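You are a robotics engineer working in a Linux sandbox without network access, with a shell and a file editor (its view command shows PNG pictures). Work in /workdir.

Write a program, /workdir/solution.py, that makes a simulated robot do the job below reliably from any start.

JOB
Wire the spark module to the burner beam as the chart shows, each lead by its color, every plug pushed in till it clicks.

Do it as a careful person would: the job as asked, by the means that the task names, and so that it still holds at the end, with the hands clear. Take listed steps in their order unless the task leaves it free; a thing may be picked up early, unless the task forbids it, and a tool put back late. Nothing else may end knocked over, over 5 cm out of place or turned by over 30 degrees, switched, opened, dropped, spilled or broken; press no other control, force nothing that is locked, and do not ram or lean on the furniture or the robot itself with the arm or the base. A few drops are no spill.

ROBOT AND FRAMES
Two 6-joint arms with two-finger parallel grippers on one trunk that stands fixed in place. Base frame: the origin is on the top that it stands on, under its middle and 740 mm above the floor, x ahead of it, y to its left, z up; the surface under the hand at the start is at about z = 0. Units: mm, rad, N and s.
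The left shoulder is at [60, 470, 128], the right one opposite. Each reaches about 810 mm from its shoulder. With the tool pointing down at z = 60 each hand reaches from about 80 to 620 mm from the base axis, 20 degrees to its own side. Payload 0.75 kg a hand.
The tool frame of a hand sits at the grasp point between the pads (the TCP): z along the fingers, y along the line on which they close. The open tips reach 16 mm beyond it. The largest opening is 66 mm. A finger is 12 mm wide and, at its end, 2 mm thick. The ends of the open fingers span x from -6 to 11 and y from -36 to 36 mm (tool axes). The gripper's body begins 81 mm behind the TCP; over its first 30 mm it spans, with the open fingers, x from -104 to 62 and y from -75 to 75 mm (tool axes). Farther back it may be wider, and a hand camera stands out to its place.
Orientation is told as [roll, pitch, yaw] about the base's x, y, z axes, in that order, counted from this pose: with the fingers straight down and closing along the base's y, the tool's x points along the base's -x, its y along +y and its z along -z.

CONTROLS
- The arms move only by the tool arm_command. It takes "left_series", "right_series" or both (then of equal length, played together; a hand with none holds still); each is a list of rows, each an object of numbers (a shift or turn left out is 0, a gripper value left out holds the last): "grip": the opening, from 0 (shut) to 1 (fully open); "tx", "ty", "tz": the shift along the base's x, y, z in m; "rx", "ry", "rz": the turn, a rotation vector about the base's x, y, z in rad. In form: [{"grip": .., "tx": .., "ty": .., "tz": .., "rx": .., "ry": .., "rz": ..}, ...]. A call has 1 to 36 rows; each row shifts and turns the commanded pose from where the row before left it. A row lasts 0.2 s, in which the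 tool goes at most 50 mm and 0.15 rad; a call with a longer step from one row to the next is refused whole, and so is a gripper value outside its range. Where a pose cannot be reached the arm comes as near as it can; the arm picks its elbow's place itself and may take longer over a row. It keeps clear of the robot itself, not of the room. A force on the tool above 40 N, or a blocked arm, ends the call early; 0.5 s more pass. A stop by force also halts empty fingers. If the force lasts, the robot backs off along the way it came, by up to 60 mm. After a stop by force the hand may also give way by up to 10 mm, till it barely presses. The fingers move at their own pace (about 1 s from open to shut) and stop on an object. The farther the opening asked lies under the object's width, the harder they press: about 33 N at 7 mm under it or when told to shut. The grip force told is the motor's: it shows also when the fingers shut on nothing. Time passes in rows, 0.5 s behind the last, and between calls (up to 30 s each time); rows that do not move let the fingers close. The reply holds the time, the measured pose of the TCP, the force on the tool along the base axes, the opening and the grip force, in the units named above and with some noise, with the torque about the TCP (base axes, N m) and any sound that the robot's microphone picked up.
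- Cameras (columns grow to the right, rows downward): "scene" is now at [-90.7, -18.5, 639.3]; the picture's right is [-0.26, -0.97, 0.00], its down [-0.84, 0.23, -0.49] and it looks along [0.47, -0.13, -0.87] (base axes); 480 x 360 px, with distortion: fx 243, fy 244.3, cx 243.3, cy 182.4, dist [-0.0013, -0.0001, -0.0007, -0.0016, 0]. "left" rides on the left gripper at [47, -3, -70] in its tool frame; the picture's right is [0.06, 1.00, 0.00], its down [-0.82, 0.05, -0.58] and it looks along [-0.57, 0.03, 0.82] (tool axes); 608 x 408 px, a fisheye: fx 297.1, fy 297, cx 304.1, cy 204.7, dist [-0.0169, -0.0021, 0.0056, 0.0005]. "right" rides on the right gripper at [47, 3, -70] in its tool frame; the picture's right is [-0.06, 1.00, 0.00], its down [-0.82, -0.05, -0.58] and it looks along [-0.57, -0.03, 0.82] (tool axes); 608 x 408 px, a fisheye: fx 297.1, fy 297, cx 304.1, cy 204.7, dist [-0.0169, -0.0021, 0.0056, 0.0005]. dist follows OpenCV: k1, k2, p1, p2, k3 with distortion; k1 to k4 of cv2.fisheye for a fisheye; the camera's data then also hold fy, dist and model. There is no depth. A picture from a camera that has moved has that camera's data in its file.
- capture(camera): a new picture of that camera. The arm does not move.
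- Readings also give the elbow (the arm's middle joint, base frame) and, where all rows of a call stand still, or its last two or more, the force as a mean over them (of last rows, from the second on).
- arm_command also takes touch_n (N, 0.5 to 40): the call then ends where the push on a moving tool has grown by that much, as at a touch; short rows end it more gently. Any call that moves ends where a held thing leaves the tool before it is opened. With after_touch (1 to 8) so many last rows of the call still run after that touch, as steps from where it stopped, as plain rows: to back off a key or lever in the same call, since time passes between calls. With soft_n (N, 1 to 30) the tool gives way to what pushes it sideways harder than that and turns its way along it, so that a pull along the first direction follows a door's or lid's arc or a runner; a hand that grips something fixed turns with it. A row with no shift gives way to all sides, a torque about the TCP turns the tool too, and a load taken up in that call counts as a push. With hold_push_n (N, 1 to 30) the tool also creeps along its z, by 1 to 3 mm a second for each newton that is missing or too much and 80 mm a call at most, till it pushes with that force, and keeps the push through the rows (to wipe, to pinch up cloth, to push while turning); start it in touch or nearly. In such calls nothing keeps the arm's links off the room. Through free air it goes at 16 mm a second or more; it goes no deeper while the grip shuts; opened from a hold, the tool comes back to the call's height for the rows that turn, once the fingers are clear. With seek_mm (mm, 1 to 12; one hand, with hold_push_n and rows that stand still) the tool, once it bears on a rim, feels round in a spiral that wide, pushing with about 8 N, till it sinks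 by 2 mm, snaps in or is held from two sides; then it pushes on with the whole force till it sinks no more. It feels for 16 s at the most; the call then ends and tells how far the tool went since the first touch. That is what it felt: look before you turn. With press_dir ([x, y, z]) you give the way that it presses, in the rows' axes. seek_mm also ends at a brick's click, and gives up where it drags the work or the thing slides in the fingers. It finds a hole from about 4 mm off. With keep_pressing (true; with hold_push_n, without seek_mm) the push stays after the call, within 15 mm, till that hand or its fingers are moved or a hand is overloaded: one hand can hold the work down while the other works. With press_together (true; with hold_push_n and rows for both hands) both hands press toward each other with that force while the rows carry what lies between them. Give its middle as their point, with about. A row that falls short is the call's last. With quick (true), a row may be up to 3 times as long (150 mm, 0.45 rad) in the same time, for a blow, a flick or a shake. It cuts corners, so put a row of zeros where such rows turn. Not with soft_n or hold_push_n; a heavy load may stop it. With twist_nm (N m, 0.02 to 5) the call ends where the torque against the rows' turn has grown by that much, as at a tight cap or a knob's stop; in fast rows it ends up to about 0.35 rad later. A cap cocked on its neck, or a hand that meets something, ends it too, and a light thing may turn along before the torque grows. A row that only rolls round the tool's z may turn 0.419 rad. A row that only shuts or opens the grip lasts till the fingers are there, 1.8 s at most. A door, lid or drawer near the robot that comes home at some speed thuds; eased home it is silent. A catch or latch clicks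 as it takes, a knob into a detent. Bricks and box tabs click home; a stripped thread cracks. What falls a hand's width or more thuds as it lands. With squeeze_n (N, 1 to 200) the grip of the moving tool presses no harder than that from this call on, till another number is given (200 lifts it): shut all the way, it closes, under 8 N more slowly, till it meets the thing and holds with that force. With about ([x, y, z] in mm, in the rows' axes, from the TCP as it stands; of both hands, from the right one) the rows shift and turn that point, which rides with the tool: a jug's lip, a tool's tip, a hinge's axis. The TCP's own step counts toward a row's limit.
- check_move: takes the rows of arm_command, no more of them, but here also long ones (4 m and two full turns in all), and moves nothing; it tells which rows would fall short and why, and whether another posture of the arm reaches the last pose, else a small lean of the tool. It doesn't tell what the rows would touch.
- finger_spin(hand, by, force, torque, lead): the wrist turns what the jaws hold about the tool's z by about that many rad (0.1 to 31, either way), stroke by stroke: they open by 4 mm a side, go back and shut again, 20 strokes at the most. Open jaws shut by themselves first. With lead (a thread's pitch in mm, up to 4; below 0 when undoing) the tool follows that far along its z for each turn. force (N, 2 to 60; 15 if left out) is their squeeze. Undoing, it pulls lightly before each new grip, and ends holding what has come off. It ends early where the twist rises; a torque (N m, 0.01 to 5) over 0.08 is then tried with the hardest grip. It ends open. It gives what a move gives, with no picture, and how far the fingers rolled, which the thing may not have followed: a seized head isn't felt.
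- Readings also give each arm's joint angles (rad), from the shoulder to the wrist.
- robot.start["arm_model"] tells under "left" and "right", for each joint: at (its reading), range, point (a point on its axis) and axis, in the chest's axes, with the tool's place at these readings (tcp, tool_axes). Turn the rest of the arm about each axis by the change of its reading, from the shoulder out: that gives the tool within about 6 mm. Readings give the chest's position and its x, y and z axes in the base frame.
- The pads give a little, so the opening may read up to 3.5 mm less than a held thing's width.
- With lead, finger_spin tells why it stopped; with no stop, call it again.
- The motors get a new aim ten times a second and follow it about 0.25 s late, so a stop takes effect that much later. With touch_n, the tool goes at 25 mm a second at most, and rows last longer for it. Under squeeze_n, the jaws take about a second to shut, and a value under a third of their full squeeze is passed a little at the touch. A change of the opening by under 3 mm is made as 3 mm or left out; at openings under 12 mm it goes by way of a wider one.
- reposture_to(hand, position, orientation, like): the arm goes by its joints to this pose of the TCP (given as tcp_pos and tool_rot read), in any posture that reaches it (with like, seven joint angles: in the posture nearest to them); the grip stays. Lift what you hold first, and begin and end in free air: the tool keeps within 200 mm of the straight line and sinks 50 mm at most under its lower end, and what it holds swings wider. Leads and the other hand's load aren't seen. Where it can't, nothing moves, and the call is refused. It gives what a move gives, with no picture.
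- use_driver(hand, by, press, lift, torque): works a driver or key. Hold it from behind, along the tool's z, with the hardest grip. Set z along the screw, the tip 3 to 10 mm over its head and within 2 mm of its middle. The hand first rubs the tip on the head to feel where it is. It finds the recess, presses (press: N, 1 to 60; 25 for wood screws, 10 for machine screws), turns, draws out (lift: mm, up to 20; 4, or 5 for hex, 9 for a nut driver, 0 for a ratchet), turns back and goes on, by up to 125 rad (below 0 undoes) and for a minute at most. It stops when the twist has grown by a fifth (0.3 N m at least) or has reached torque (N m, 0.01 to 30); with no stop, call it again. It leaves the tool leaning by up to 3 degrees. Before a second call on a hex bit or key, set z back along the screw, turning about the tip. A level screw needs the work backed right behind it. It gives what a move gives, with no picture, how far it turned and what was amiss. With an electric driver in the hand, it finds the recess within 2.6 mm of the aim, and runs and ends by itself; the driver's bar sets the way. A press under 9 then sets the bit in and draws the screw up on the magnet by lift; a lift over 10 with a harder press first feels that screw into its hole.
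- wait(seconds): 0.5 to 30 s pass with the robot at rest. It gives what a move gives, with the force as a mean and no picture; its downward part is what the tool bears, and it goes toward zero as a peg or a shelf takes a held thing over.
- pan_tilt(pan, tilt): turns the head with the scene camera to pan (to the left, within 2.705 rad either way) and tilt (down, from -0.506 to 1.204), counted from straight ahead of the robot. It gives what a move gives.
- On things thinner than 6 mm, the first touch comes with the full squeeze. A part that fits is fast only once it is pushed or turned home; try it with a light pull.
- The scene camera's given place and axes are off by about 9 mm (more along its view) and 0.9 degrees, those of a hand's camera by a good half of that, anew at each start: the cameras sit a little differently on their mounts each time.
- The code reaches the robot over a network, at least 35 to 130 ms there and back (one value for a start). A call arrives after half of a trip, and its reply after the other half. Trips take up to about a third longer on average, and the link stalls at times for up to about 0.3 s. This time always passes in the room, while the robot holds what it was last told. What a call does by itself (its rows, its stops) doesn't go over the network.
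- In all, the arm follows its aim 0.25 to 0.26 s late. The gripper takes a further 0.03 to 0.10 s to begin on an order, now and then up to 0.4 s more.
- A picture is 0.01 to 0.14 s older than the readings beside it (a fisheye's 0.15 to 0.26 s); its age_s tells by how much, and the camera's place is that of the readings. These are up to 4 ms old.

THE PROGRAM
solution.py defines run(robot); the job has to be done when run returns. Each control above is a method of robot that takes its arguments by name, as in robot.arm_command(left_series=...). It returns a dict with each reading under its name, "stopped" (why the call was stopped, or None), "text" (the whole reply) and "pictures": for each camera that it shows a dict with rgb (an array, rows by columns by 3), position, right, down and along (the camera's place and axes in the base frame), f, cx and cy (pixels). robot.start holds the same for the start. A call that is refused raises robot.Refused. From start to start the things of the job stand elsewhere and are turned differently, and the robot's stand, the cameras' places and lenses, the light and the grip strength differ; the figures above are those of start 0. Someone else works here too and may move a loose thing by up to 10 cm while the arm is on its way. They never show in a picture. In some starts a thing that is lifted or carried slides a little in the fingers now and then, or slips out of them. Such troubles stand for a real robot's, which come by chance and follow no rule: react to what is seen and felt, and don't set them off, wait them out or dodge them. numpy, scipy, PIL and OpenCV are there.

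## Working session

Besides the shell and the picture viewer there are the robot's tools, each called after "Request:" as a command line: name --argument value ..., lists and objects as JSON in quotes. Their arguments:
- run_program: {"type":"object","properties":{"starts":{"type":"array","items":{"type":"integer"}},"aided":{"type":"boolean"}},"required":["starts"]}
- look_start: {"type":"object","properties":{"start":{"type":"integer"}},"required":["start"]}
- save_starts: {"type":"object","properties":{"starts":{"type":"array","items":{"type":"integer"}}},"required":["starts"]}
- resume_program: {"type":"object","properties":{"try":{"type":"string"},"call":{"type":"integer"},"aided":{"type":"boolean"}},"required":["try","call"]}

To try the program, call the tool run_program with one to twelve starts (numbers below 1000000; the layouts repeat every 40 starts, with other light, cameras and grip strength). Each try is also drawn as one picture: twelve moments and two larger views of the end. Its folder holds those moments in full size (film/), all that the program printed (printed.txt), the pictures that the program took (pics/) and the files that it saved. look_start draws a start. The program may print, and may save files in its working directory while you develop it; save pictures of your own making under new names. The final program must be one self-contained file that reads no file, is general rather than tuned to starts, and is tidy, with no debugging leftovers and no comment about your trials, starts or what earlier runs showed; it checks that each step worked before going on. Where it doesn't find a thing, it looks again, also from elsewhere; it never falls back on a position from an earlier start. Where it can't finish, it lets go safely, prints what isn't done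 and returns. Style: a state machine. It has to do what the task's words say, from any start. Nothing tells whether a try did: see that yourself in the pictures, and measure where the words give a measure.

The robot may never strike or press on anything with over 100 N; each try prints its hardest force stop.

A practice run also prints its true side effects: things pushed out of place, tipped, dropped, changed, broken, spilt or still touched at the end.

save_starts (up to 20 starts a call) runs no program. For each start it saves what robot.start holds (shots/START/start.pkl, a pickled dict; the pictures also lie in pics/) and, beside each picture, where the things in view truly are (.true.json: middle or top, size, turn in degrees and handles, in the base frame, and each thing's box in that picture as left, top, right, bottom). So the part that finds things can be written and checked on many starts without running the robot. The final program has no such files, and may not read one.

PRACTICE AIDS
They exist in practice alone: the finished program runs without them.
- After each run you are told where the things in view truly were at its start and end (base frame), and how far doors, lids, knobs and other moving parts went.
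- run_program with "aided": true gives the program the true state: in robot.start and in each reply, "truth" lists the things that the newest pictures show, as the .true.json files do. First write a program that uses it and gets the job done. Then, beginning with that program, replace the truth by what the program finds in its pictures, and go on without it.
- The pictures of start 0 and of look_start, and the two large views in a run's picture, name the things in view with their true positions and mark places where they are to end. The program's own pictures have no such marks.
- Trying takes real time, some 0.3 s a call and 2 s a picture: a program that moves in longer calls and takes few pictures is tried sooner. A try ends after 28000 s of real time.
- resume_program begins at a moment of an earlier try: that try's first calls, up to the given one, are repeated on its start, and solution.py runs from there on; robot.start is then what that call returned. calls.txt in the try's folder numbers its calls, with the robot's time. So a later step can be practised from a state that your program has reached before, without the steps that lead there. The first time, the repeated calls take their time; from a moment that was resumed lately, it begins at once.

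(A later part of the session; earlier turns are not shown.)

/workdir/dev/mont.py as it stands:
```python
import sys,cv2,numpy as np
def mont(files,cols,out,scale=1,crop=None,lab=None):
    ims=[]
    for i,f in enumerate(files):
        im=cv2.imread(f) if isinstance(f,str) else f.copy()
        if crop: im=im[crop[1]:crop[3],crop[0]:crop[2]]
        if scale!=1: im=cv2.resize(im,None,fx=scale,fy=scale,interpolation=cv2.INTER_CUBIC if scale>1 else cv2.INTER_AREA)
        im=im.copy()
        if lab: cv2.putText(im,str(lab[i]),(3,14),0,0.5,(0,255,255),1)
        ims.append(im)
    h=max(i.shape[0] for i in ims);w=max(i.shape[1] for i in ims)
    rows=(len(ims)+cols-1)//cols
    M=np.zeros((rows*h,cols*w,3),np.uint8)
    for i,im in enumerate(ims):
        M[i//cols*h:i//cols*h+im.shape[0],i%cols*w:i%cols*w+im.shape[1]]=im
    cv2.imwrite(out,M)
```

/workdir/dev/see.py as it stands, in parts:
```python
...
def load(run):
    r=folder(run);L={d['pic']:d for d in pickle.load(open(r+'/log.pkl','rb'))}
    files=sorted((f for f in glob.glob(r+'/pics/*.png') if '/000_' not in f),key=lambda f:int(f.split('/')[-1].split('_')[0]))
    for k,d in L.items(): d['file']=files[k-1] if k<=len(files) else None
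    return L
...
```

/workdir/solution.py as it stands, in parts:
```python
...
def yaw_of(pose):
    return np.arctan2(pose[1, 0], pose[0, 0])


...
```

View /workdir/v/a.png

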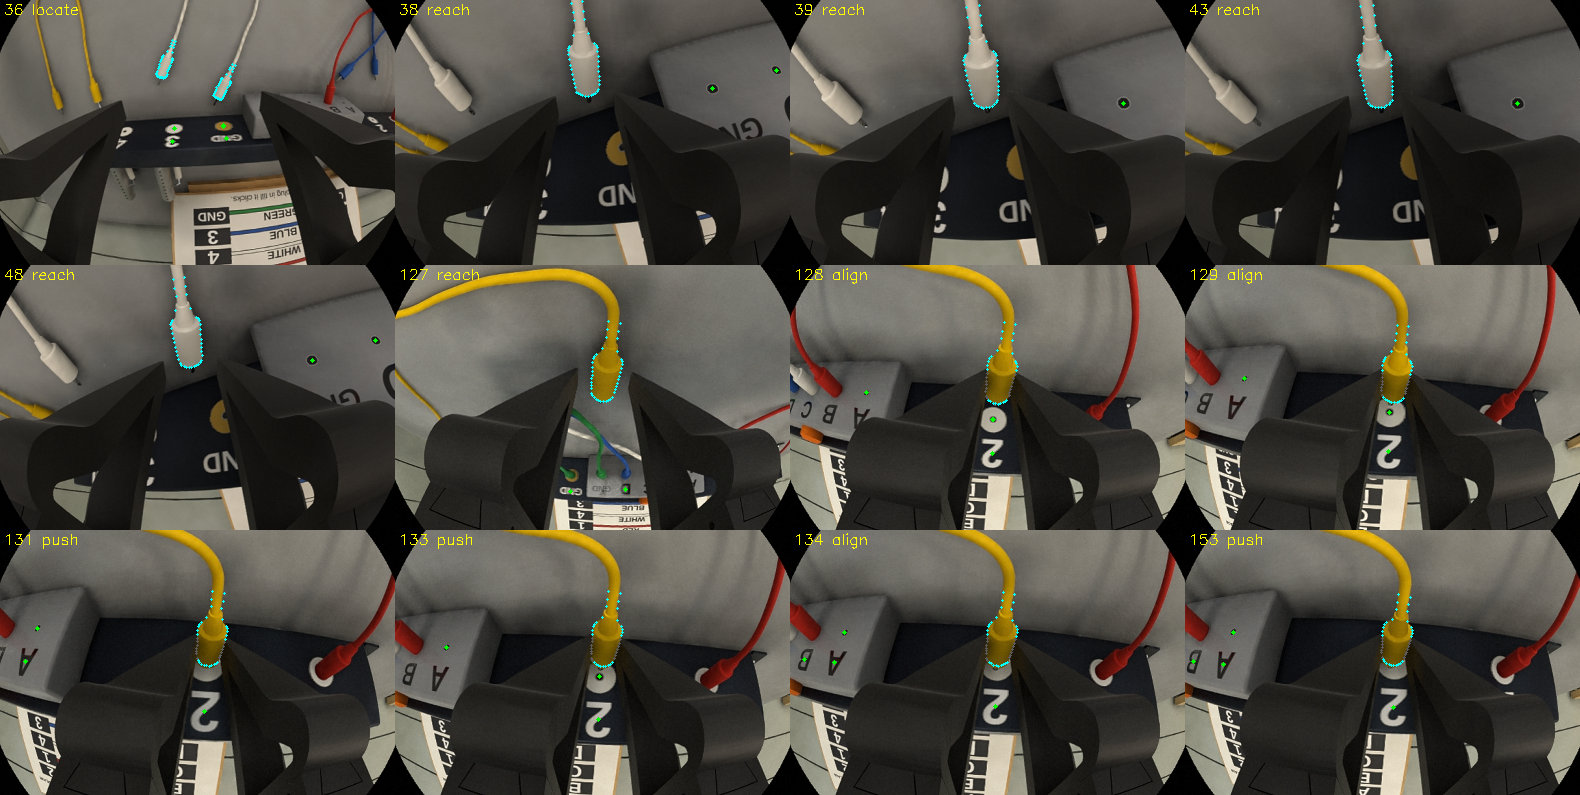

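```bash
cd /workdir/dev; grep -l hold_push_n *.py; grep -h hold_push_n e*.py | cut -c1-220; grep -l "hold_push_n" ../runs/*/solution.py; python3 - <<'E'
from see import *
L=load('14_3')
for k in list(range(127,140))+list(range(152,166)):
    d=L[k]
    t=[(x['centre'],x['yaw']+90,x['tilt']-90) for x in d['truth'] or [] if x['name']=='yellow plug' and x['centre'][1]>-150]
    f=[(r[:3,3]+[488.6+1.25,-50,0],round(np.degrees(yaw_of(r)),1),round(np.degrees(r[2,0]),1)) for c,e,r,a in d['fits'] if r is not None and r[1,3]>-100]
    print(k,d['state'],t,f)
E
sed -n '/#402 /,/#456 /p' ../runs/014_start3/trace.txt | grep -E 'push|11.0|17.0|23.0|pin|TROU' | cut -c1-120 | tail -42
```

```text
e5.py
        rep=b.rel('left',n=10,hold_push_n=15,seek_mm=5,press_dir=[1,0,0]);print(rep['text'][:900]); print({k:v for k,v in rep.items() if k not in('text','truth','pictures') and not k.startswith('right')})
../runs/008_start0/solution.py
127 reach [([282.0, -104.0, 7.0], -9.0, 0)] [(array([ 283.4, -103.4,    5.8]), np.float64(-9.0), np.float64(-0.8))]
128 align [([458.0, 114.0, 36.0], -1.0, 1)] [(array([458.1, 114.4,  36.1]), np.float64(-0.4), np.float64(2.1))]
129 align [([480.0, 114.0, 34.0], 1.0, -1)] [(array([480.6, 114.5,  34.1]), np.float64(1.4), np.float64(-3.2))]
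130 align [([490.0, 116.0, 32.0], -2.0, 2)] [(array([490.8, 115.3,  32.2]), np.float64(-1.1), np.float64(-2.5))]
131 push [([503.0, 115.0, 31.0], -2.0, 4)] [(array([503.3, 115.3,  30.1]), np.float64(0.9), np.float64(-0.7))]
132 push [([504.0, 116.0, 30.0], -3.0, 4)] [(array([504.4, 115.8,  30. ]), np.float64(-0.4), np.float64(-0.6))]
133 push [([487.0, 116.0, 28.0], -4.0, 4)] [(array([488. , 115.9,  27.5]), np.float64(-1.1), np.float64(0.2))]
134 align [([489.0, 114.0, 36.0], -2.0, 4)] [(array([489.4, 114. ,  35.6]), np.float64(0.4), np.float64(-1.2))]
135 align [([491.0, 115.0, 31.0], -3.0, 5)] [(array([491.9, 114.8,  31. ]), np.float64(0.3), np.float64(-0.1))]
136 push [([503.0, 115.0, 30.0], -3.0, 5)] [(array([503.8, 115.5,  29.8]), np.float64(0.2), np.float64(0.1))]
137 push [([505.0, 115.0, 31.0], -3.0, 4)] [(array([505.1, 115.6,  30.2]), np.float64(0.3), np.float64(-0.9))]
138 push [([487.0, 115.0, 28.0], -3.0, 4)] [(array([488.3, 115.3,  27.5]), np.float64(-0.5), np.float64(0.0))]
139 align [([490.0, 115.0, 36.0], -2.0, 4)] [(array([490.3, 115.3,  35.7]), np.float64(0.3), np.float64(-1.0))]
152 align [([490.0, 113.0, 33.0], -3.0, 4)] [(array([490.5, 113. ,  33.3]), np.float64(0.4), np.float64(-0.6))]
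153 push [([496.0, 113.0, 33.0], -3.0, 4)] [(array([496.3, 113.1,  32.7]), np.float64(0.4), np.float64(0.1))]
154 push [([487.0, 113.0, 32.0], -3.0, 4)] [(array([487.2, 113.8,  32. ]), np.float64(0.8), np.float64(-0.5))]
155 align [([492.0, 115.0, 35.0], -4.0, 5)] [(array([492.3, 115.6,  34.9]), np.float64(-0.1), np.float64(0.1))]
156 push [([495.0, 114.0, 35.0], -3.0, 5)] []
157 locate [([361.0, 114.0, 6.0], -4.0, 0)] [(array([360.4, 115.7,   5.4]), np.float64(7.0), np.float64(-9.4))]
158 reach [([361.0, 114.0, 6.0], -4.0, 0)] [(array([360.7, 114.3,   6.3]), np.float64(-3.6), np.float64(-1.4))]
159 reach [([361.0, 114.0, 6.0], -4.0, 0)] [(array([360.8, 114.8,   6.3]), np.float64(-4.0), np.float64(-1.1))]
160 reach [([361.0, 114.0, 6.0], -4.0, 0)] [(array([360.6, 114.9,   6.4]), np.float64(-4.2), np.float64(-0.8))]
161 align [([455.0, 114.0, 38.0], 0.0, 1)] [(array([456.2, 115. ,  38.9]), np.float64(-0.1), np.float64(1.2))]
162 align [([480.0, 114.0, 32.0], 0.0, 0)] [(array([481.2, 113.8,  32. ]), np.float64(0.5), np.float64(-0.4))]
163 align [([491.0, 115.0, 32.0], 0.0, 0)] [(array([491.6, 115. ,  32.4]), np.float64(0.2), np.float64(-0.2))]
164 check [([509.0, 115.0, 32.0], 0.0, 0)] [(array([509.4, 115. ,  32.5]), np.float64(-0.1), np.float64(-0.2))]
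165 locate [([509.0, 115.0, 32.0], 0.0, 0)] []
     pin [-7.3  0.1 -4.5] held [ 3.9  0.4 13. ] vs first [-0.8  0.4  0.1] [-0.   3.2 -0. ]
     pin [-5.3  0.4  3.3] held [ 4.2  0.4 12.6] vs first [-0.4  0.4 -0.3] [-0.1  4.2 -0.2]
     pin [-4.7  0.1  1.3] held [ 4.2  0.4 12.6] vs first [-0.4  0.4 -0.3] [-0.2  4.5 -0.4]
   #408 l mv [  3.4 164.6  46.2] err [-1.2  0.3  0.6] rot [-0.1  0.4  0.2] F [-24.   11.9   2. ] w 11.5 11.0 st 0.00
   #409 l mv [  4.1 164.6  46.2] err [-1.8 -0.   0.5] rot [-0.4  0.4  0.6] F [-25.7  11.6   4.2] w 11.5 11.0 st 0.00
     pin [0.4 0.2 1.7] held [ 4.3  0.4 12.7] vs first [-0.3  0.4 -0.2] [-0.   4.4 -0.1]
     pin [-8.2  1.6  0. ] held [ 4.4  0.4 12.4] vs first [-0.2  0.4 -0.4] [-0.2  5.6 -0.4]
     pin [-5.9 -0.1 -1.5] held [ 4.4  0.4 12.4] vs first [-0.2  0.4 -0.4] [-0.3  5.5 -0.6]
   #415 l mv [  3.5 164.6  43.5] err [-0.4 -0.4  0.9] rot [-0.   0.2  0.2] F [-18.9   7.6   1.1] w 11.5 11.0 st 0.00
   #416 l mv [  5.  164.6  43.5] err [ 1.7  0.8 -1.2] rot [0.2 0.2 0.1] F [-15.1   6.5  -1.2] w 11.5 11.0 st 0.00
   #417 l mv [  8.7 164.6  43.5] err [ 0.8  0.7 -0.9] rot [0.2 0.1 0.2] F [-19.8   9.7  -0.9] w 11.5 11.0 st 0.00
   #418 l mv [ 11.5 164.6  43.5] err [-1.2  0.5 -0.6] rot [-0.1  0.6  0.7] F [-23.6  12.8   1.1] w 11.5 11.0 st 0.00
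   #419 l mv [ 12.1 164.6  43.5] err [-1.3  0.6 -0.7] rot [-0.   0.6  0.4] F [-21.3   2.3   5.4] w 11.5 17.0 st 0.00
     pin [ 7.9  0.7 -2.7] held [ 4.6  0.5 12.3] vs first [-0.   0.5 -0.6] [-0.4  5.1 -0.7]
   #421 l mv [ 12.6 164.6  43.5] err [-0.2  0.4 -0.9] rot [0.1 0.8 0.5] F [-37.1  13.2   2.1] w 11.5 23.0 st 0.00
   #422 l mv [ 14.2 164.6  43.5] err [-1.6  0.4 -0.8] rot [-0.   1.   0.4] F [-21.5  -4.4  -2.2] w 11.5 23.0 st 0.00
     pin [ 9.7  0.8 -2.6] held [ 4.5  0.5 12.4] vs first [-0.1  0.5 -0.5] [-0.5  4.8 -0.9]
     pin [-6.5 -0.9 -1.7] held [ 4.2  0.5 12.6] vs first [-0.4  0.5 -0.3] [-0.1  6.6 -0.2]
     pin [-4.   3.1  1.7] held [ 4.4  0.5 12.4] vs first [-0.3  0.5 -0.5] [-0.2  6.2 -0.3]
     refit yellow [  2.2 167.6  32. ] y0.2 r-0.1 d [-0.3  0.1  0.2] T[492.0, 117.0, 32.0] y-4 r5 T[365.0, -246.0, 7.0] y
     pin [-3.5  2.7 -0.1] held [ 4.4  0.5 12.4] vs first [-0.3  0.5 -0.5] [-0.3  6.2 -0.5]
   #430 l mv [  3.3 165.8  44.7] err [ 1.4  0.1 -2.3] rot [0.  0.2 0.1] F [-14.6   4.7   0.1] w 11.5 11.0 st 0.00
   #431 l mv [  6.6 165.8  44.7] err [ 0.1  0.  -2.4] rot [-0.1  0.3  0. ] F [-16.1   6.6   0.3] w 11.5 11.0 st 0.00
   #432 l mv [  8.7 165.8  44.7] err [ 0.2 -0.1 -1.9] rot [ 0.2  0.2 -0.2] F [-13.3   5.1  -2.3] w 11.5 11.0 st 0.00
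   #433 l mv [ 10.8 165.8  44.7] err [-1.3 -0.2 -2. ] rot [-0.   0.4  0.3] F [-22.9  10.4  -0.3] w 11.5 11.0 st 0.00
   #434 l mv [ 11.4 165.8  44.7] err [-1.  -0.3 -1.8] rot [-0.2  0.5  0.2] F [-14.1  -5.5  -7.9] w 11.5 17.0 st 0.00
     pin [ 8.2  0.7 -2.2] held [ 4.4  0.5 12.4] vs first [-0.2  0.5 -0.4] [-0.2  6.  -0.4]
   #436 l mv [ 12.5 165.8  44.8] err [-1.5 -0.4 -1.5] rot [-0.2  0.4 -0.1] F [-21.4   0.8 -12.2] w 11.5 23.0 st 0.00
     pin [ 8.5  0.8 -1.9] held [ 4.4  0.5 12.5] vs first [-0.3  0.5 -0.4] [-0.2  6.1 -0.3]
     refit yellow [ -1.8 167.1  28.7] y-0.6 r-0.5 d [0.2 0.1 0.1] T[487.0, 117.0, 29.0] y-3 r3 T[365.0, -245.0, 7.0] y26
     pin [-7.5  1.8 -3.5] held [ 4.1  0.4 12.7] vs first [-0.6  0.4 -0.2] [ 0.   6.2 -0. ]
     pin [-5.1 -1.8  1. ] held [ 4.3  0.5 12.4] vs first [-0.3  0.5 -0.5] [-0.2  6.7 -0.3]
   #442 l mv [  3.1 163.2  44.6] err [-0.6 -0.   1.8] rot [-0.   0.1 -0.1] F [-17.6   5.7   3.1] w 11.5 11.0 st 0.00
   #443 l mv [  4.5 163.2  44.6] err [-1.8 -0.8  1.5] rot [-0.2  0.2  0.1] F [-21.5   7.7   3.4] w 11.5 11.0 st 0.00
     pin [ 0.7 -1.7  0.7] held [ 4.4  0.5 12.4] vs first [-0.2  0.5 -0.4] [-0.3  6.4 -0.6]
     pin [-8.4 -0.9 -0.2] held [ 4.4  0.5 12.3] vs first [-0.3  0.5 -0.6] [-0.3  7.1 -0.5]
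     pin [-3.3  0.6  2.9] held [ 4.5  0.5 12.3] vs first [-0.2  0.5 -0.6] [-0.3  7.1 -0.5]
   #449 l mv [  3.2 164.5  47.1] err [-0.9 -0.3  1.2] rot [0.  0.5 0.3] F [-23.2  11.7   1.4] w 11.5 11.0 st 0.00
   #450 l mv [  4.2 164.5  47.1] err [-1.9 -0.7  0.4] rot [-0.   0.2  0.3] F [-11.9  -0.9   6.3] w 11.5 11.0 st 0.00
  TROUBLE the yellow plug is not to be made out in the fingers
```

```bash
cd /workdir; ls; wc -l src/*; cat src/p0_head.py src/p1_geometry.py
```

```text
dev
pics
runs
shots
solution.py
src
start0
v
   59 src/p0_head.py
  209 src/p1_geometry.py
  289 src/p2_marks.py
  275 src/p3_leads.py
  214 src/p4_arm.py
  563 src/p5_job.py
 1609 total
"""Wires the spark module to the burner beam as the chart shows.

The hand cameras find the sockets by their printed labels, which also tells where each hand truly is.
Each plug is picked up, lined up with its socket by sight and pushed till it clicks; a plug that the
arm on its socket's side cannot reach is first laid in the middle of the table by the other arm.
"""
from collections import Counter, namedtuple
from enum import Enum
from functools import cached_property, lru_cache

import cv2
import numpy as np
from numpy.linalg import inv
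from numpy.polynomial.polynomial import polyval
from scipy import ndimage
from scipy.linalg import block_diag
from scipy.optimize import linear_sum_assignment
from scipy.spatial.transform import Rotation

AHEAD, LEFT, UP = np.eye(3)
FINGERS_DOWN = np.diag([-1.0, 1.0, -1.0])
SIDES = {'left': 1, 'right': -1}
FULL_OPENING = 66.0

# The work frame lies on the table under socket C: x into the sockets, y to the left, z up (mm).
SOCKET_HEIGHT = 32.0
MODULE_DEPTH, MODULE_HALF_WIDTH, MODULE_HEIGHT = 32.0, 88.0, 64.0
BEAM_HALF_WIDTH, BEAM_HEIGHT = 300.0, 72.0
RING_RADIUS, HOLE_RADIUS = 11.8, 2.2
BUTTON = np.array([14.0, 0.0, 73.0])
MODULE_SOCKETS = {'A': 68.0, 'B': 34.0, 'C': 0.0, 'D': -34.0, 'GND': -68.0}
BEAM_SOCKETS = {'1': 245.0, '2': 165.0, 'GND': -120.0, '3': -185.0, '4': -255.0}

# Width and pen strokes of each printed character, for a height of 100.
GLYPHS = {
    'A': (98, '8,104 45,0 52,0 90,104|24,66 74,66'),
    'B': (89, '10,0 10,100|9,7 56,6 74,20 71,36 56,48 9,49|57,47 76,61 81,79 58,95 9,93'),
    'C': (95, '84,21 72,12 51,3 24,15 12,35 12,66 25,85 51,97 72,88 85,77'),
    'D': (89, '10,0 10,100|10,8 42,6 67,17 79,37 78,63 67,83 42,94 10,91'),
    'G': (98, '85,21 72,11 51,3 24,15 12,35 12,66 25,85 55,96 89,80 89,56 60,56'),
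    'N': (86, '9,104 9,0 14,0 72,100 77,100 77,-4'),
    '1': (68, '8,21 36,7 35,92|0,94 68,93'),
    '2': (70, '11,22 21,12 43,8 59,23 53,44 21,71 7,90 70,92'),
    '3': (72, '10,21 22,9 48,9 60,24 52,42 31,48 54,54 62,74 48,92 22,91 9,76'),
    '4': (78, '56,104 57,0 52,0 5,70 78,71'),
}

# A plug's frame lies in the middle of its barrel, x toward the pin.
BARREL_RADIUS, BARREL_HALF, BOOT_END, PIN_LENGTH = 6.5, 12.75, -24.0, 13.5
PIN_TIP = np.array([BARREL_HALF + PIN_LENGTH, 0, 0])
CABLE_RADIUS, PIN_RADIUS = 2.0, 2.0
HUES = {'red': 2, 'yellow': 44, 'green': 135, 'blue': 220}
COLOURS = (*HUES, 'white')
RING_COLOURS = ('white', 'yellow')
LEAD_REACH = 340.0

# The chart leans back behind the beam; it has a row for each lead, with a dark box at either end.
CHART_MIDDLE, CHART_LEAN = np.array([253.0, 0.0, 127.0]), 0.52
CHART_ROW_PITCH, CHART_BOX = 40.4, (33.7, 16.6)


# ---------------------------------------------------------------- geometry

def unit(v):
    return v / (np.linalg.norm(v, axis=-1, keepdims=True) + 1e-12)


def turn(vector):
    return cv2.Rodrigues(np.asarray(vector, float))[0]


def turn_vector(matrix):
    return Rotation.from_matrix(matrix).as_rotvec()


def wrap(angle):
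    return (angle + np.pi) % (2 * np.pi) - np.pi


def heading(yaw, rise=0.0):
    return np.array([np.cos(yaw) * np.cos(rise), np.sin(yaw) * np.cos(rise), np.sin(rise)])


def frame(position=(0, 0, 0), axes=np.eye(3)):
    pose = np.eye(4)
    pose[:3, :3], pose[:3, 3] = axes, position
    return pose


def carry(pose, points):
    return np.asarray(points, float) @ pose[:3, :3].T + pose[:3, 3]


def shifted(pose, shift):
    return frame(pose[:3, 3] + shift, pose[:3, :3])


def distance(one, other):
    return np.linalg.norm(one[:3, 3] - other[:3, 3])


def difference(start, end):
    """The shift and the rotation vector that lead from one pose to another."""
    return end[:3, 3] - start[:3, 3], turn_vector(end[:3, :3] @ start[:3, :3].T)


def hand_axes(yaw=0.0, pitch=0.0, roll=0.0):
    """Tool axes with the fingers leaning by pitch toward the heading yaw, rolled about that heading."""
    return turn([0, 0, yaw]) @ turn([roll, 0, 0]) @ turn([0, -pitch, 0]) @ FINGERS_DOWN


def estimate(mean, cover, residuals, guess=None, rounds=4):
    """Robust iterated Kalman update; residuals(x) gives errors in standard deviations."""
    state = (mean if guess is None else guess).copy()
    steps = np.sqrt(np.diag(cover)) * 1e-3 + 1e-8
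    information = inv(cover)
    for count in range(rounds):
        errors = residuals(state)
        slopes = np.array([(residuals(state + step) - errors) / size
                           for step, size in zip(np.diag(steps), steps)]).T
        weights = np.ones(len(errors))
        for _ in range(4 if count else 1):
            weighted = slopes.T * weights
            spread = inv(information + weighted @ slopes)
            change = spread @ (information @ (mean - state) - weighted @ errors)
            weights = 1 / (1 + ((errors + slopes @ change) / 2.5) ** 2)
        state += change
    return state, (spread + spread.T) / 2


class Chain:
    """Kinematics of one arm's six moving joints, in the base frame."""

    def __init__(self, start, side):
        model = start['arm_model'][side]
        chest = frame(start['chest position'], np.array(start['chest axes']).T)
        limits = np.array(model['range'])
        self.moving = limits[:, 1] > limits[:, 0]
        self.limits = limits[self.moving]
        self.rest = np.array(model['at'])[self.moving]
        self.points = carry(chest, model['point'])[self.moving]
        self.axes = unit(np.array(model['axis']) @ chest[:3, :3].T)[self.moving]
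        axes = Rotation.from_matrix(np.array(model['tool_axes']).T).as_matrix()
        self.tool = chest @ frame(model['tcp'], axes)

    def links(self, angles):
        poses = [np.eye(4)]
        for axis, point, angle in zip(self.axes, self.points, angles - self.rest):
            axes = turn(axis * angle)
            poses.append(poses[-1] @ frame(point - axes @ point, axes))
        return np.array(poses[1:])

    def pose(self, angles):
        return self.links(angles)[-1] @ self.tool

    def stretch(self, pose):
        """How far the wrist is from the shoulder in that pose, as a share of the arm's length."""
        shoulder, elbow, wrist = self.points[[1, 2, 4]]
        length = np.linalg.norm(elbow - shoulder) + np.linalg.norm(wrist - elbow)
        return np.linalg.norm(carry(pose @ inv(self.tool), wrist) - shoulder) / length

    def jacobian(self, angles):
        links = self.links(angles)
        pose = links[-1] @ self.tool
        axes = np.einsum('nij,nj->ni', links[:, :3, :3], self.axes)
        points = np.einsum('nij,nj->ni', links[:, :3, :3], self.points) + links[:, :3, 3]
        return pose, np.vstack([np.cross(axes, pose[:3, 3] - points).T, axes.T])

    def solve(self, goal, angles):
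        """Joint angles for a pose, found from the given ones, and the miss that remains."""
        scale = np.array([1, 1, 1, 200, 200, 200])
        for _ in range(25):
            pose, jacobian = self.jacobian(angles)
            error = np.concatenate(difference(pose, goal)) * scale
            if np.abs(error).max() < 0.005:
                break
            jacobian *= scale[:, None]
            step = np.linalg.solve(jacobian.T @ jacobian + 4 * np.eye(6), jacobian.T @ error)
            angles = np.clip(angles + step / max(1, np.abs(step).max() / 0.4), *self.limits.T)
        return angles, np.abs(error).max()


# ---------------------------------------------------------------- pictures

def sample(image, pixels):
    """Bilinear values of a one-channel image at pixel places of any shape."""
    return ndimage.map_coordinates(image, [pixels[..., 1], pixels[..., 0]], order=1, mode='nearest')


def hits(mask, pixels):
    return sample(mask.view(np.uint8), np.round(pixels)) > 0


def peak_offset(before, middle, after):
    return np.clip(0.5 * (before - after) / np.minimum(before - 2 * middle + after, -1e-9), -1, 1)


def find_edges(field, pixels, normals, reach):
    """Where the field falls most steeply along each normal, and by how much it falls there."""
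    along = np.arange(-reach - 1.5, reach + 1.51, 0.5)
    values = sample(field, pixels[:, None] + along[:, None] * normals[:, None])
    falls = values[:, :-4] - values[:, 4:]
    best = 1 + falls[:, 1:-1].argmax(1)
    rows = np.arange(len(falls))
    offset = along[best + 2] + 0.5 * peak_offset(*(falls[rows, best + k] for k in (-1, 0, 1)))
    return pixels + offset[:, None] * normals, falls[rows, best]


class View:
    """A picture, its lens, and the camera's pose in the frame that is being worked in."""

    def __init__(self, picture):
        self.rgb = np.asarray(picture['rgb'], np.float32)
        self.grey = self.rgb.mean(2)
        self.focal = np.array([picture['f'], picture.get('fy', picture['f'])])
        self.centre = np.array([picture['cx'], picture['cy']])
        self.fisheye = picture.get('model') == 'fisheye'
        self.bend = np.r_[1, picture['dist']] if self.fisheye else None
        axes = np.array([picture[name] for name in ('right', 'down', 'along')]).T
        self.pose = frame(picture['position'], Rotation.from_matrix(axes).as_matrix())
        self.open = np.ones(self.grey.shape, np.float32)
        self.mount, self.opening, self.marks, self.seated = np.eye(4), FULL_OPENING, {}, []

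    @property
    def eye(self):
        return self.pose[:3, 3]

    @cached_property
    def colours(self):
        return Colours(self)

    def project(self, points, pose=None):
        pose = self.pose if pose is None else pose
        local = (np.asarray(points, float) - pose[:3, 3]) @ pose[:3, :3]
        if not self.fisheye:
            return local[..., :2] / np.maximum(local[..., 2:], 1e-6) * self.focal + self.centre
        angle = np.arctan2(np.linalg.norm(local[..., :2], axis=-1), local[..., 2])
        radius = angle * polyval(angle ** 2, self.bend)
        return unit(local[..., :2]) * radius[..., None] * self.focal + self.centre

    def rays(self, pixels):
        flat = (np.asarray(pixels, float) - self.centre) / self.focal
        radius = np.linalg.norm(flat, axis=-1, keepdims=True)
        angle = np.arctan(radius)
        if self.fisheye:
            angle = radius
            for _ in range(4):
                angle = radius / polyval(angle ** 2, self.bend)
        return np.concatenate([unit(flat) * np.sin(angle), np.cos(angle)], -1) @ self.pose[:3, :3].T

    def on_level(self, pixels, height):
        rays = self.rays(pixels)
        return self.eye + rays * (height - self.eye[2]) / np.minimum(rays[..., 2:], -1e-3)

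    def grain(self, point):
        """The size of a pixel at that point, in mm."""
        return np.linalg.norm(point - self.eye, axis=-1) / self.focal[0]

    def sees(self, pixels):
        size = np.array(self.grey.shape[::-1])
        inside = ((pixels > 1) & (pixels < size - 2)).all(-1)
        return inside & (sample(self.open, pixels) > 0.99)

    def upright(self, middle, half_width, half_height, step, lean=0.0):
        """Pixel places of a patch that stands facing the robot, as the robot would see it."""
        across, down = (np.arange(-round(half / step), round(half / step) + 1) * step
                        for half in (half_width, half_height))
        return self.project(middle - across[None, :, None] * LEFT - down[:, None, None] * heading(0, np.pi / 2 - lean))
```

```bash
cd /workdir; cat src/p4_arm.py
```

```text
# ---------------------------------------------------------------- one arm

class Trouble(Exception):
    """A step has not worked."""


class Lag:
    """Learns how far an arm's joints stay behind their commands.

    Its state holds, for each joint, the friction, the sag under the arm's weight and a rest that fades as
    the arm moves on. The first six rows of its covariance tell how well the commanded pose is known.
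    """

    FRICTION = np.array([2.8, 15.5, 8, 2.8, 4, 2.6]) * 1e-3
    SAG = np.array([0, 46, 16, 20, 30, 0]) * 1e-6
    SCATTER = np.array([1.2, 1.5, 2, 2.5, 2.5, 2.5]) * 1e-3
    AIM, REST = np.array([6, 6, 6, 0.015, 0.015, 0.015]), np.full(6, 3.5e-3)

    def __init__(self, chain):
        self.chain = chain
        self.way = np.zeros(6)
        self.state = np.r_[self.FRICTION, self.SAG, np.zeros(6)]
        self.cover = np.diag(np.r_[self.AIM, 5e-4 + 0.15 * self.FRICTION, 2e-7 + 0.25 * self.SAG, self.REST]) ** 2

    def slopes(self, angles):
        return np.hstack([np.diag(self.way), np.diag(self.chain.jacobian(angles)[1][2]), np.eye(6)])

    def command(self, before, angles):
        """What to command so that the joints, coming from before, come to rest at these angles."""
        self.way = np.where(np.abs(angles - before) > 0.0005, np.sign(angles - before), self.way)
        return angles + self.slopes(angles) @ self.state

    def forget_aim(self):
        self.cover[:6, :6] += np.diag(self.AIM) ** 2

    def learn(self, command, start, end):
        """Take in how a move has ended; returns the pose that it must truly have been aimed at."""
        keep = np.r_[np.ones(18), np.full(6, np.exp(-np.linalg.norm(end - start) - 0.03))]
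        self.state *= keep[6:]
        self.cover = self.cover * np.outer(keep, keep) + np.diag((1 - keep ** 2) * np.r_[np.zeros(18), self.REST] ** 2)
        pose, jacobian = self.chain.jacobian(end)
        surprise = command - end - self.slopes(end) @ self.state
        telling = (np.abs(end - start) > 0.002) | (surprise * self.way > 0)
        slopes = np.hstack([inv(jacobian) @ block_diag(np.eye(3), pose[:3, :3]), self.slopes(end)])[telling]
        gain = self.cover @ slopes.T @ inv(slopes @ self.cover @ slopes.T + np.diag(self.SCATTER[telling] ** 2))
        change = gain @ np.clip(surprise[telling], -0.03, 0.03)
        self.state += change[6:]
        self.cover -= gain @ slopes @ self.cover
        self.cover = (self.cover + self.cover.T) / 2
        return shifted(self.chain.pose(command), -change[:3]) @ frame(axes=turn(-change[3:6]))


class Arm:
    """Moves one hand to true poses in the work frame, making up for the joints' friction and sag."""

    STIFFNESS = np.array([170, 250, 350, 100, 160, 30]) * 1e3
    HULL = np.array([[x, y, -81] for x in (-104, -20, 62) for y in (-75, 0, 75)]
                    + [[x, y, -110] for x in (-104, 62) for y in (-75, 75)]
                    + [[65, y, -60] for y in (-20, 20)]
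                    + [[x, y, z] for x, z in ((-12, -30), (18, -30), (-6, 0), (11, 0), (2, 16)) for y in (-18, 18)])

    def __init__(self, robot, side):
        self.robot, self.side, self.sign = robot, side, SIDES[side]
        self.chain = Chain(robot.start, side)
        self.locator = Locator(self.chain, 480 * AHEAD)
        self.read(robot.start)
        self.aim = self.chain.pose(self.angles)
        self.lag = Lag(self.chain)

    @property
    def pose(self):
        return self.locator.tool(self.angles)

    def station(self, x, out, z, pitch=0.0):
        """A hand pose that is given from the robot's base, out mm to this arm's own side."""
        return inv(self.locator.parts()[1]) @ frame([x, out * self.sign, z], hand_axes(pitch=pitch))

    def read(self, reply):
        def reading(name):
            return np.array(reply[f'{self.side}_{name}'], float)

        pose = frame(reading('tcp_pos'), Rotation.from_euler('xyz', reading('tool_rot')).as_matrix() @ FINGERS_DOWN)
        self.angles = self.chain.solve(pose, reading('joint angles')[self.chain.moving])[0]
        self.opening, self.squeeze = float(reading('grip_width')), float(reading('gripper_force'))
        self.force = reading('force')
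        self.clicked = any(sound in str(reply.get('heard')) for sound in ('snap', 'click'))

    def strain(self, angles):
        """Nil for an easy posture; over 1 near full stretch, a straight wrist or a joint's limit."""
        room = np.minimum(angles - self.chain.limits[:, 0], self.chain.limits[:, 1] - angles).min()
        return max((1.05 - angles[2]) / 0.55, (0.7 - angles[4]) / 0.45, (0.35 - room) / 0.25, 0)

    def collides(self, pose, seated):
        x, y, z = carry(pose, self.HULL).T
        module = (x > -3) & (np.abs(y) < MODULE_HALF_WIDTH + 3) & (z < BUTTON[2] + 10)
        beam = (x > MODULE_DEPTH - 3) & (np.abs(y) < BEAM_HALF_WIDTH + 25) & (z < BEAM_HEIGHT + 10)
        plugs = [(x > socket.place[0] - 55) & (np.hypot(y - socket.place[1], z - SOCKET_HEIGHT) < 11)
                 for socket in seated]
        in_base = carry(self.locator.parts()[1] @ pose, np.vstack([self.HULL, [[0, 0, -200]]]))
        return ((module | beam | (x > 150) | (z < -4)).any() or np.any(plugs)
                or np.linalg.norm(in_base[:, :2], axis=1).min() < 85
                or np.linalg.norm(in_base[:, :2] - self.chain.points[0, :2], axis=1).min() < 130)

    def effort(self, poses, seated=()):
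        """The worst strain over the poses; infinite if one is out of reach or would collide."""
        worst = 0.0
        for pose in poses:
            in_base = self.locator.parts()[1] @ pose
            if self.chain.stretch(in_base) > 0.985 or self.collides(pose, seated):
                return np.inf
            swing = np.arctan2(*(in_base[:2, 3] - self.chain.points[0, :2])[::-1])
            twist = wrap(np.arctan2(-in_base[0, 1], in_base[1, 1]) - swing)
            sense = self.chain.axes[0, 2]
            angles, miss = self.locator.solve(pose, np.array([sense * swing, 0.7, 1.3, 0, 1.1, -sense * twist]))
            worst = max(worst, self.strain(angles))
            if miss > 0.5 or worst > 1:
                return np.inf
        return worst

    def route(self, goals, pace):
        """Joint angles along straight lines through the goals, with a rest at each."""
        path, angles, pose = [], self.angles, self.pose
        for goal in goals:
            shift, rotation = difference(pose, goal)
            count = int(max(np.linalg.norm(shift) / pace, np.linalg.norm(rotation) / 0.12)) + 1
            for share in np.arange(1, count + 1) / count:
                between = frame(pose[:3, 3] + share * shift, turn(share * rotation) @ pose[:3, :3])
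                angles, miss = self.locator.solve(between, angles)
                if miss > 3:
                    raise Trouble(f'the {self.side} arm cannot reach there')
                path.append(angles)
            path.append(angles)
            pose = goal
        return path

    def send(self, rows):
        before = self.angles
        for first in range(0, len(rows), 36):
            reply = self.robot.arm_command(**{f'{self.side}_series': rows[first:first + 36]})
            self.read(reply)
            if reply['stopped']:
                self.aim = self.chain.pose(self.angles)
                self.lag.forget_aim()
                raise Trouble(f"the {self.side} arm was stopped: {reply['stopped']}")
        self.locator.travel(400 * np.linalg.norm(self.angles - before))

    def move(self, *goals, pace=42.0, opening=None, push=None):
        """Go through the goals; with push, end by pressing along the work frame's x with that force."""
        start, rows = self.angles, []
        path = self.route(goals, pace)
        loads = np.zeros(len(path))
        if push is not None:
            path += [path[-1]] * 2
            loads = np.r_[loads[1:], 0.5, 1, 1] * push
        lever = self.chain.jacobian(path[-1])[1][:3].T @ self.locator.parts()[1][:3, 0] / self.STIFFNESS
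        for before, angles, load in zip([start] + path, path, loads):
            command = self.lag.command(before, angles) + load * lever
            aim = self.chain.pose(command)
            shift, rotation = difference(self.aim, aim)
            count = int(max(np.linalg.norm(shift) / 49, np.linalg.norm(rotation) / 0.145)) + 1
            steps = np.r_[shift / 1000, rotation] / count
            rows += [dict(zip(('tx', 'ty', 'tz', 'rx', 'ry', 'rz'), steps.tolist())) for _ in range(count)]
            self.aim = aim
        if opening is not None:
            rows[0]['grip'] = opening / FULL_OPENING
        self.send(rows)
        if push is None:
            self.aim = self.lag.learn(command, start, self.angles)

    def fly(self, goal, opening=None):
        """Go to the goal by a way that stays above the plugs and off the beam."""
        def clear(pose, front, floor):
            x, y, z = pose[:3, 3]
            return frame([min(x, front), y, max(z, floor)], pose[:3, :3])

        stops = [self.pose]
        for stop in (clear(self.pose, np.inf, 55), clear(self.pose, -65, 80), clear(goal, -65, 80)):
            if min(distance(stop, stops[-1]), distance(stop, goal)) > 10:
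                stops.append(stop)
        self.move(*stops[1:], goal, opening=opening)

    def grip(self, opening):
        self.send([{'grip': min(opening / FULL_OPENING, 1.0)}, {'tx': 0.0}, {'tx': 0.0}])

    def picture(self):
        return View(self.robot.capture(camera=self.side)['pictures'][self.side])

    def look(self, seated=(), held=None):
        """A picture with its pose corrected by the sockets in view, and with the fingers masked."""
        view = self.picture()
        view.mount, view.opening = self.locator.mount, self.opening
        view.pose = self.pose @ view.mount
        hide_fingers(view, self.opening + 3.2 * (held is not None))
        past_fingers = view.open.copy()
        for plug in [home(socket) for socket in seated] + ([] if held is None else [self.pose @ held]):
            view.open[plug_patch(view, plug, 0.8)] = 0
        view.marks = self.locator.register(view, self.angles, seated)
        view.open, view.seated = past_fingers, [home(socket) for socket in seated]
        return view


def home(socket):
    """The pose of a plug that is pushed all the way into a socket."""
    return frame(socket.place - BARREL_HALF * AHEAD)


def grasp_pose(pitch, along, depth, flipped=False):
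    """The tool's pose in a plug's or cable's frame: pads at x = along, fingertips depth under the axis."""
    height = 16.3 * np.cos(pitch) + 7.3 * np.sin(pitch) - depth
    ahead = (height - 2.3 * np.sin(pitch)) * np.tan(pitch) - 2.3 * np.cos(pitch)
    return (frame(along * AHEAD, turn(UP * np.pi * flipped))
            @ frame([-ahead, 0, height], hand_axes(pitch=pitch)))
```

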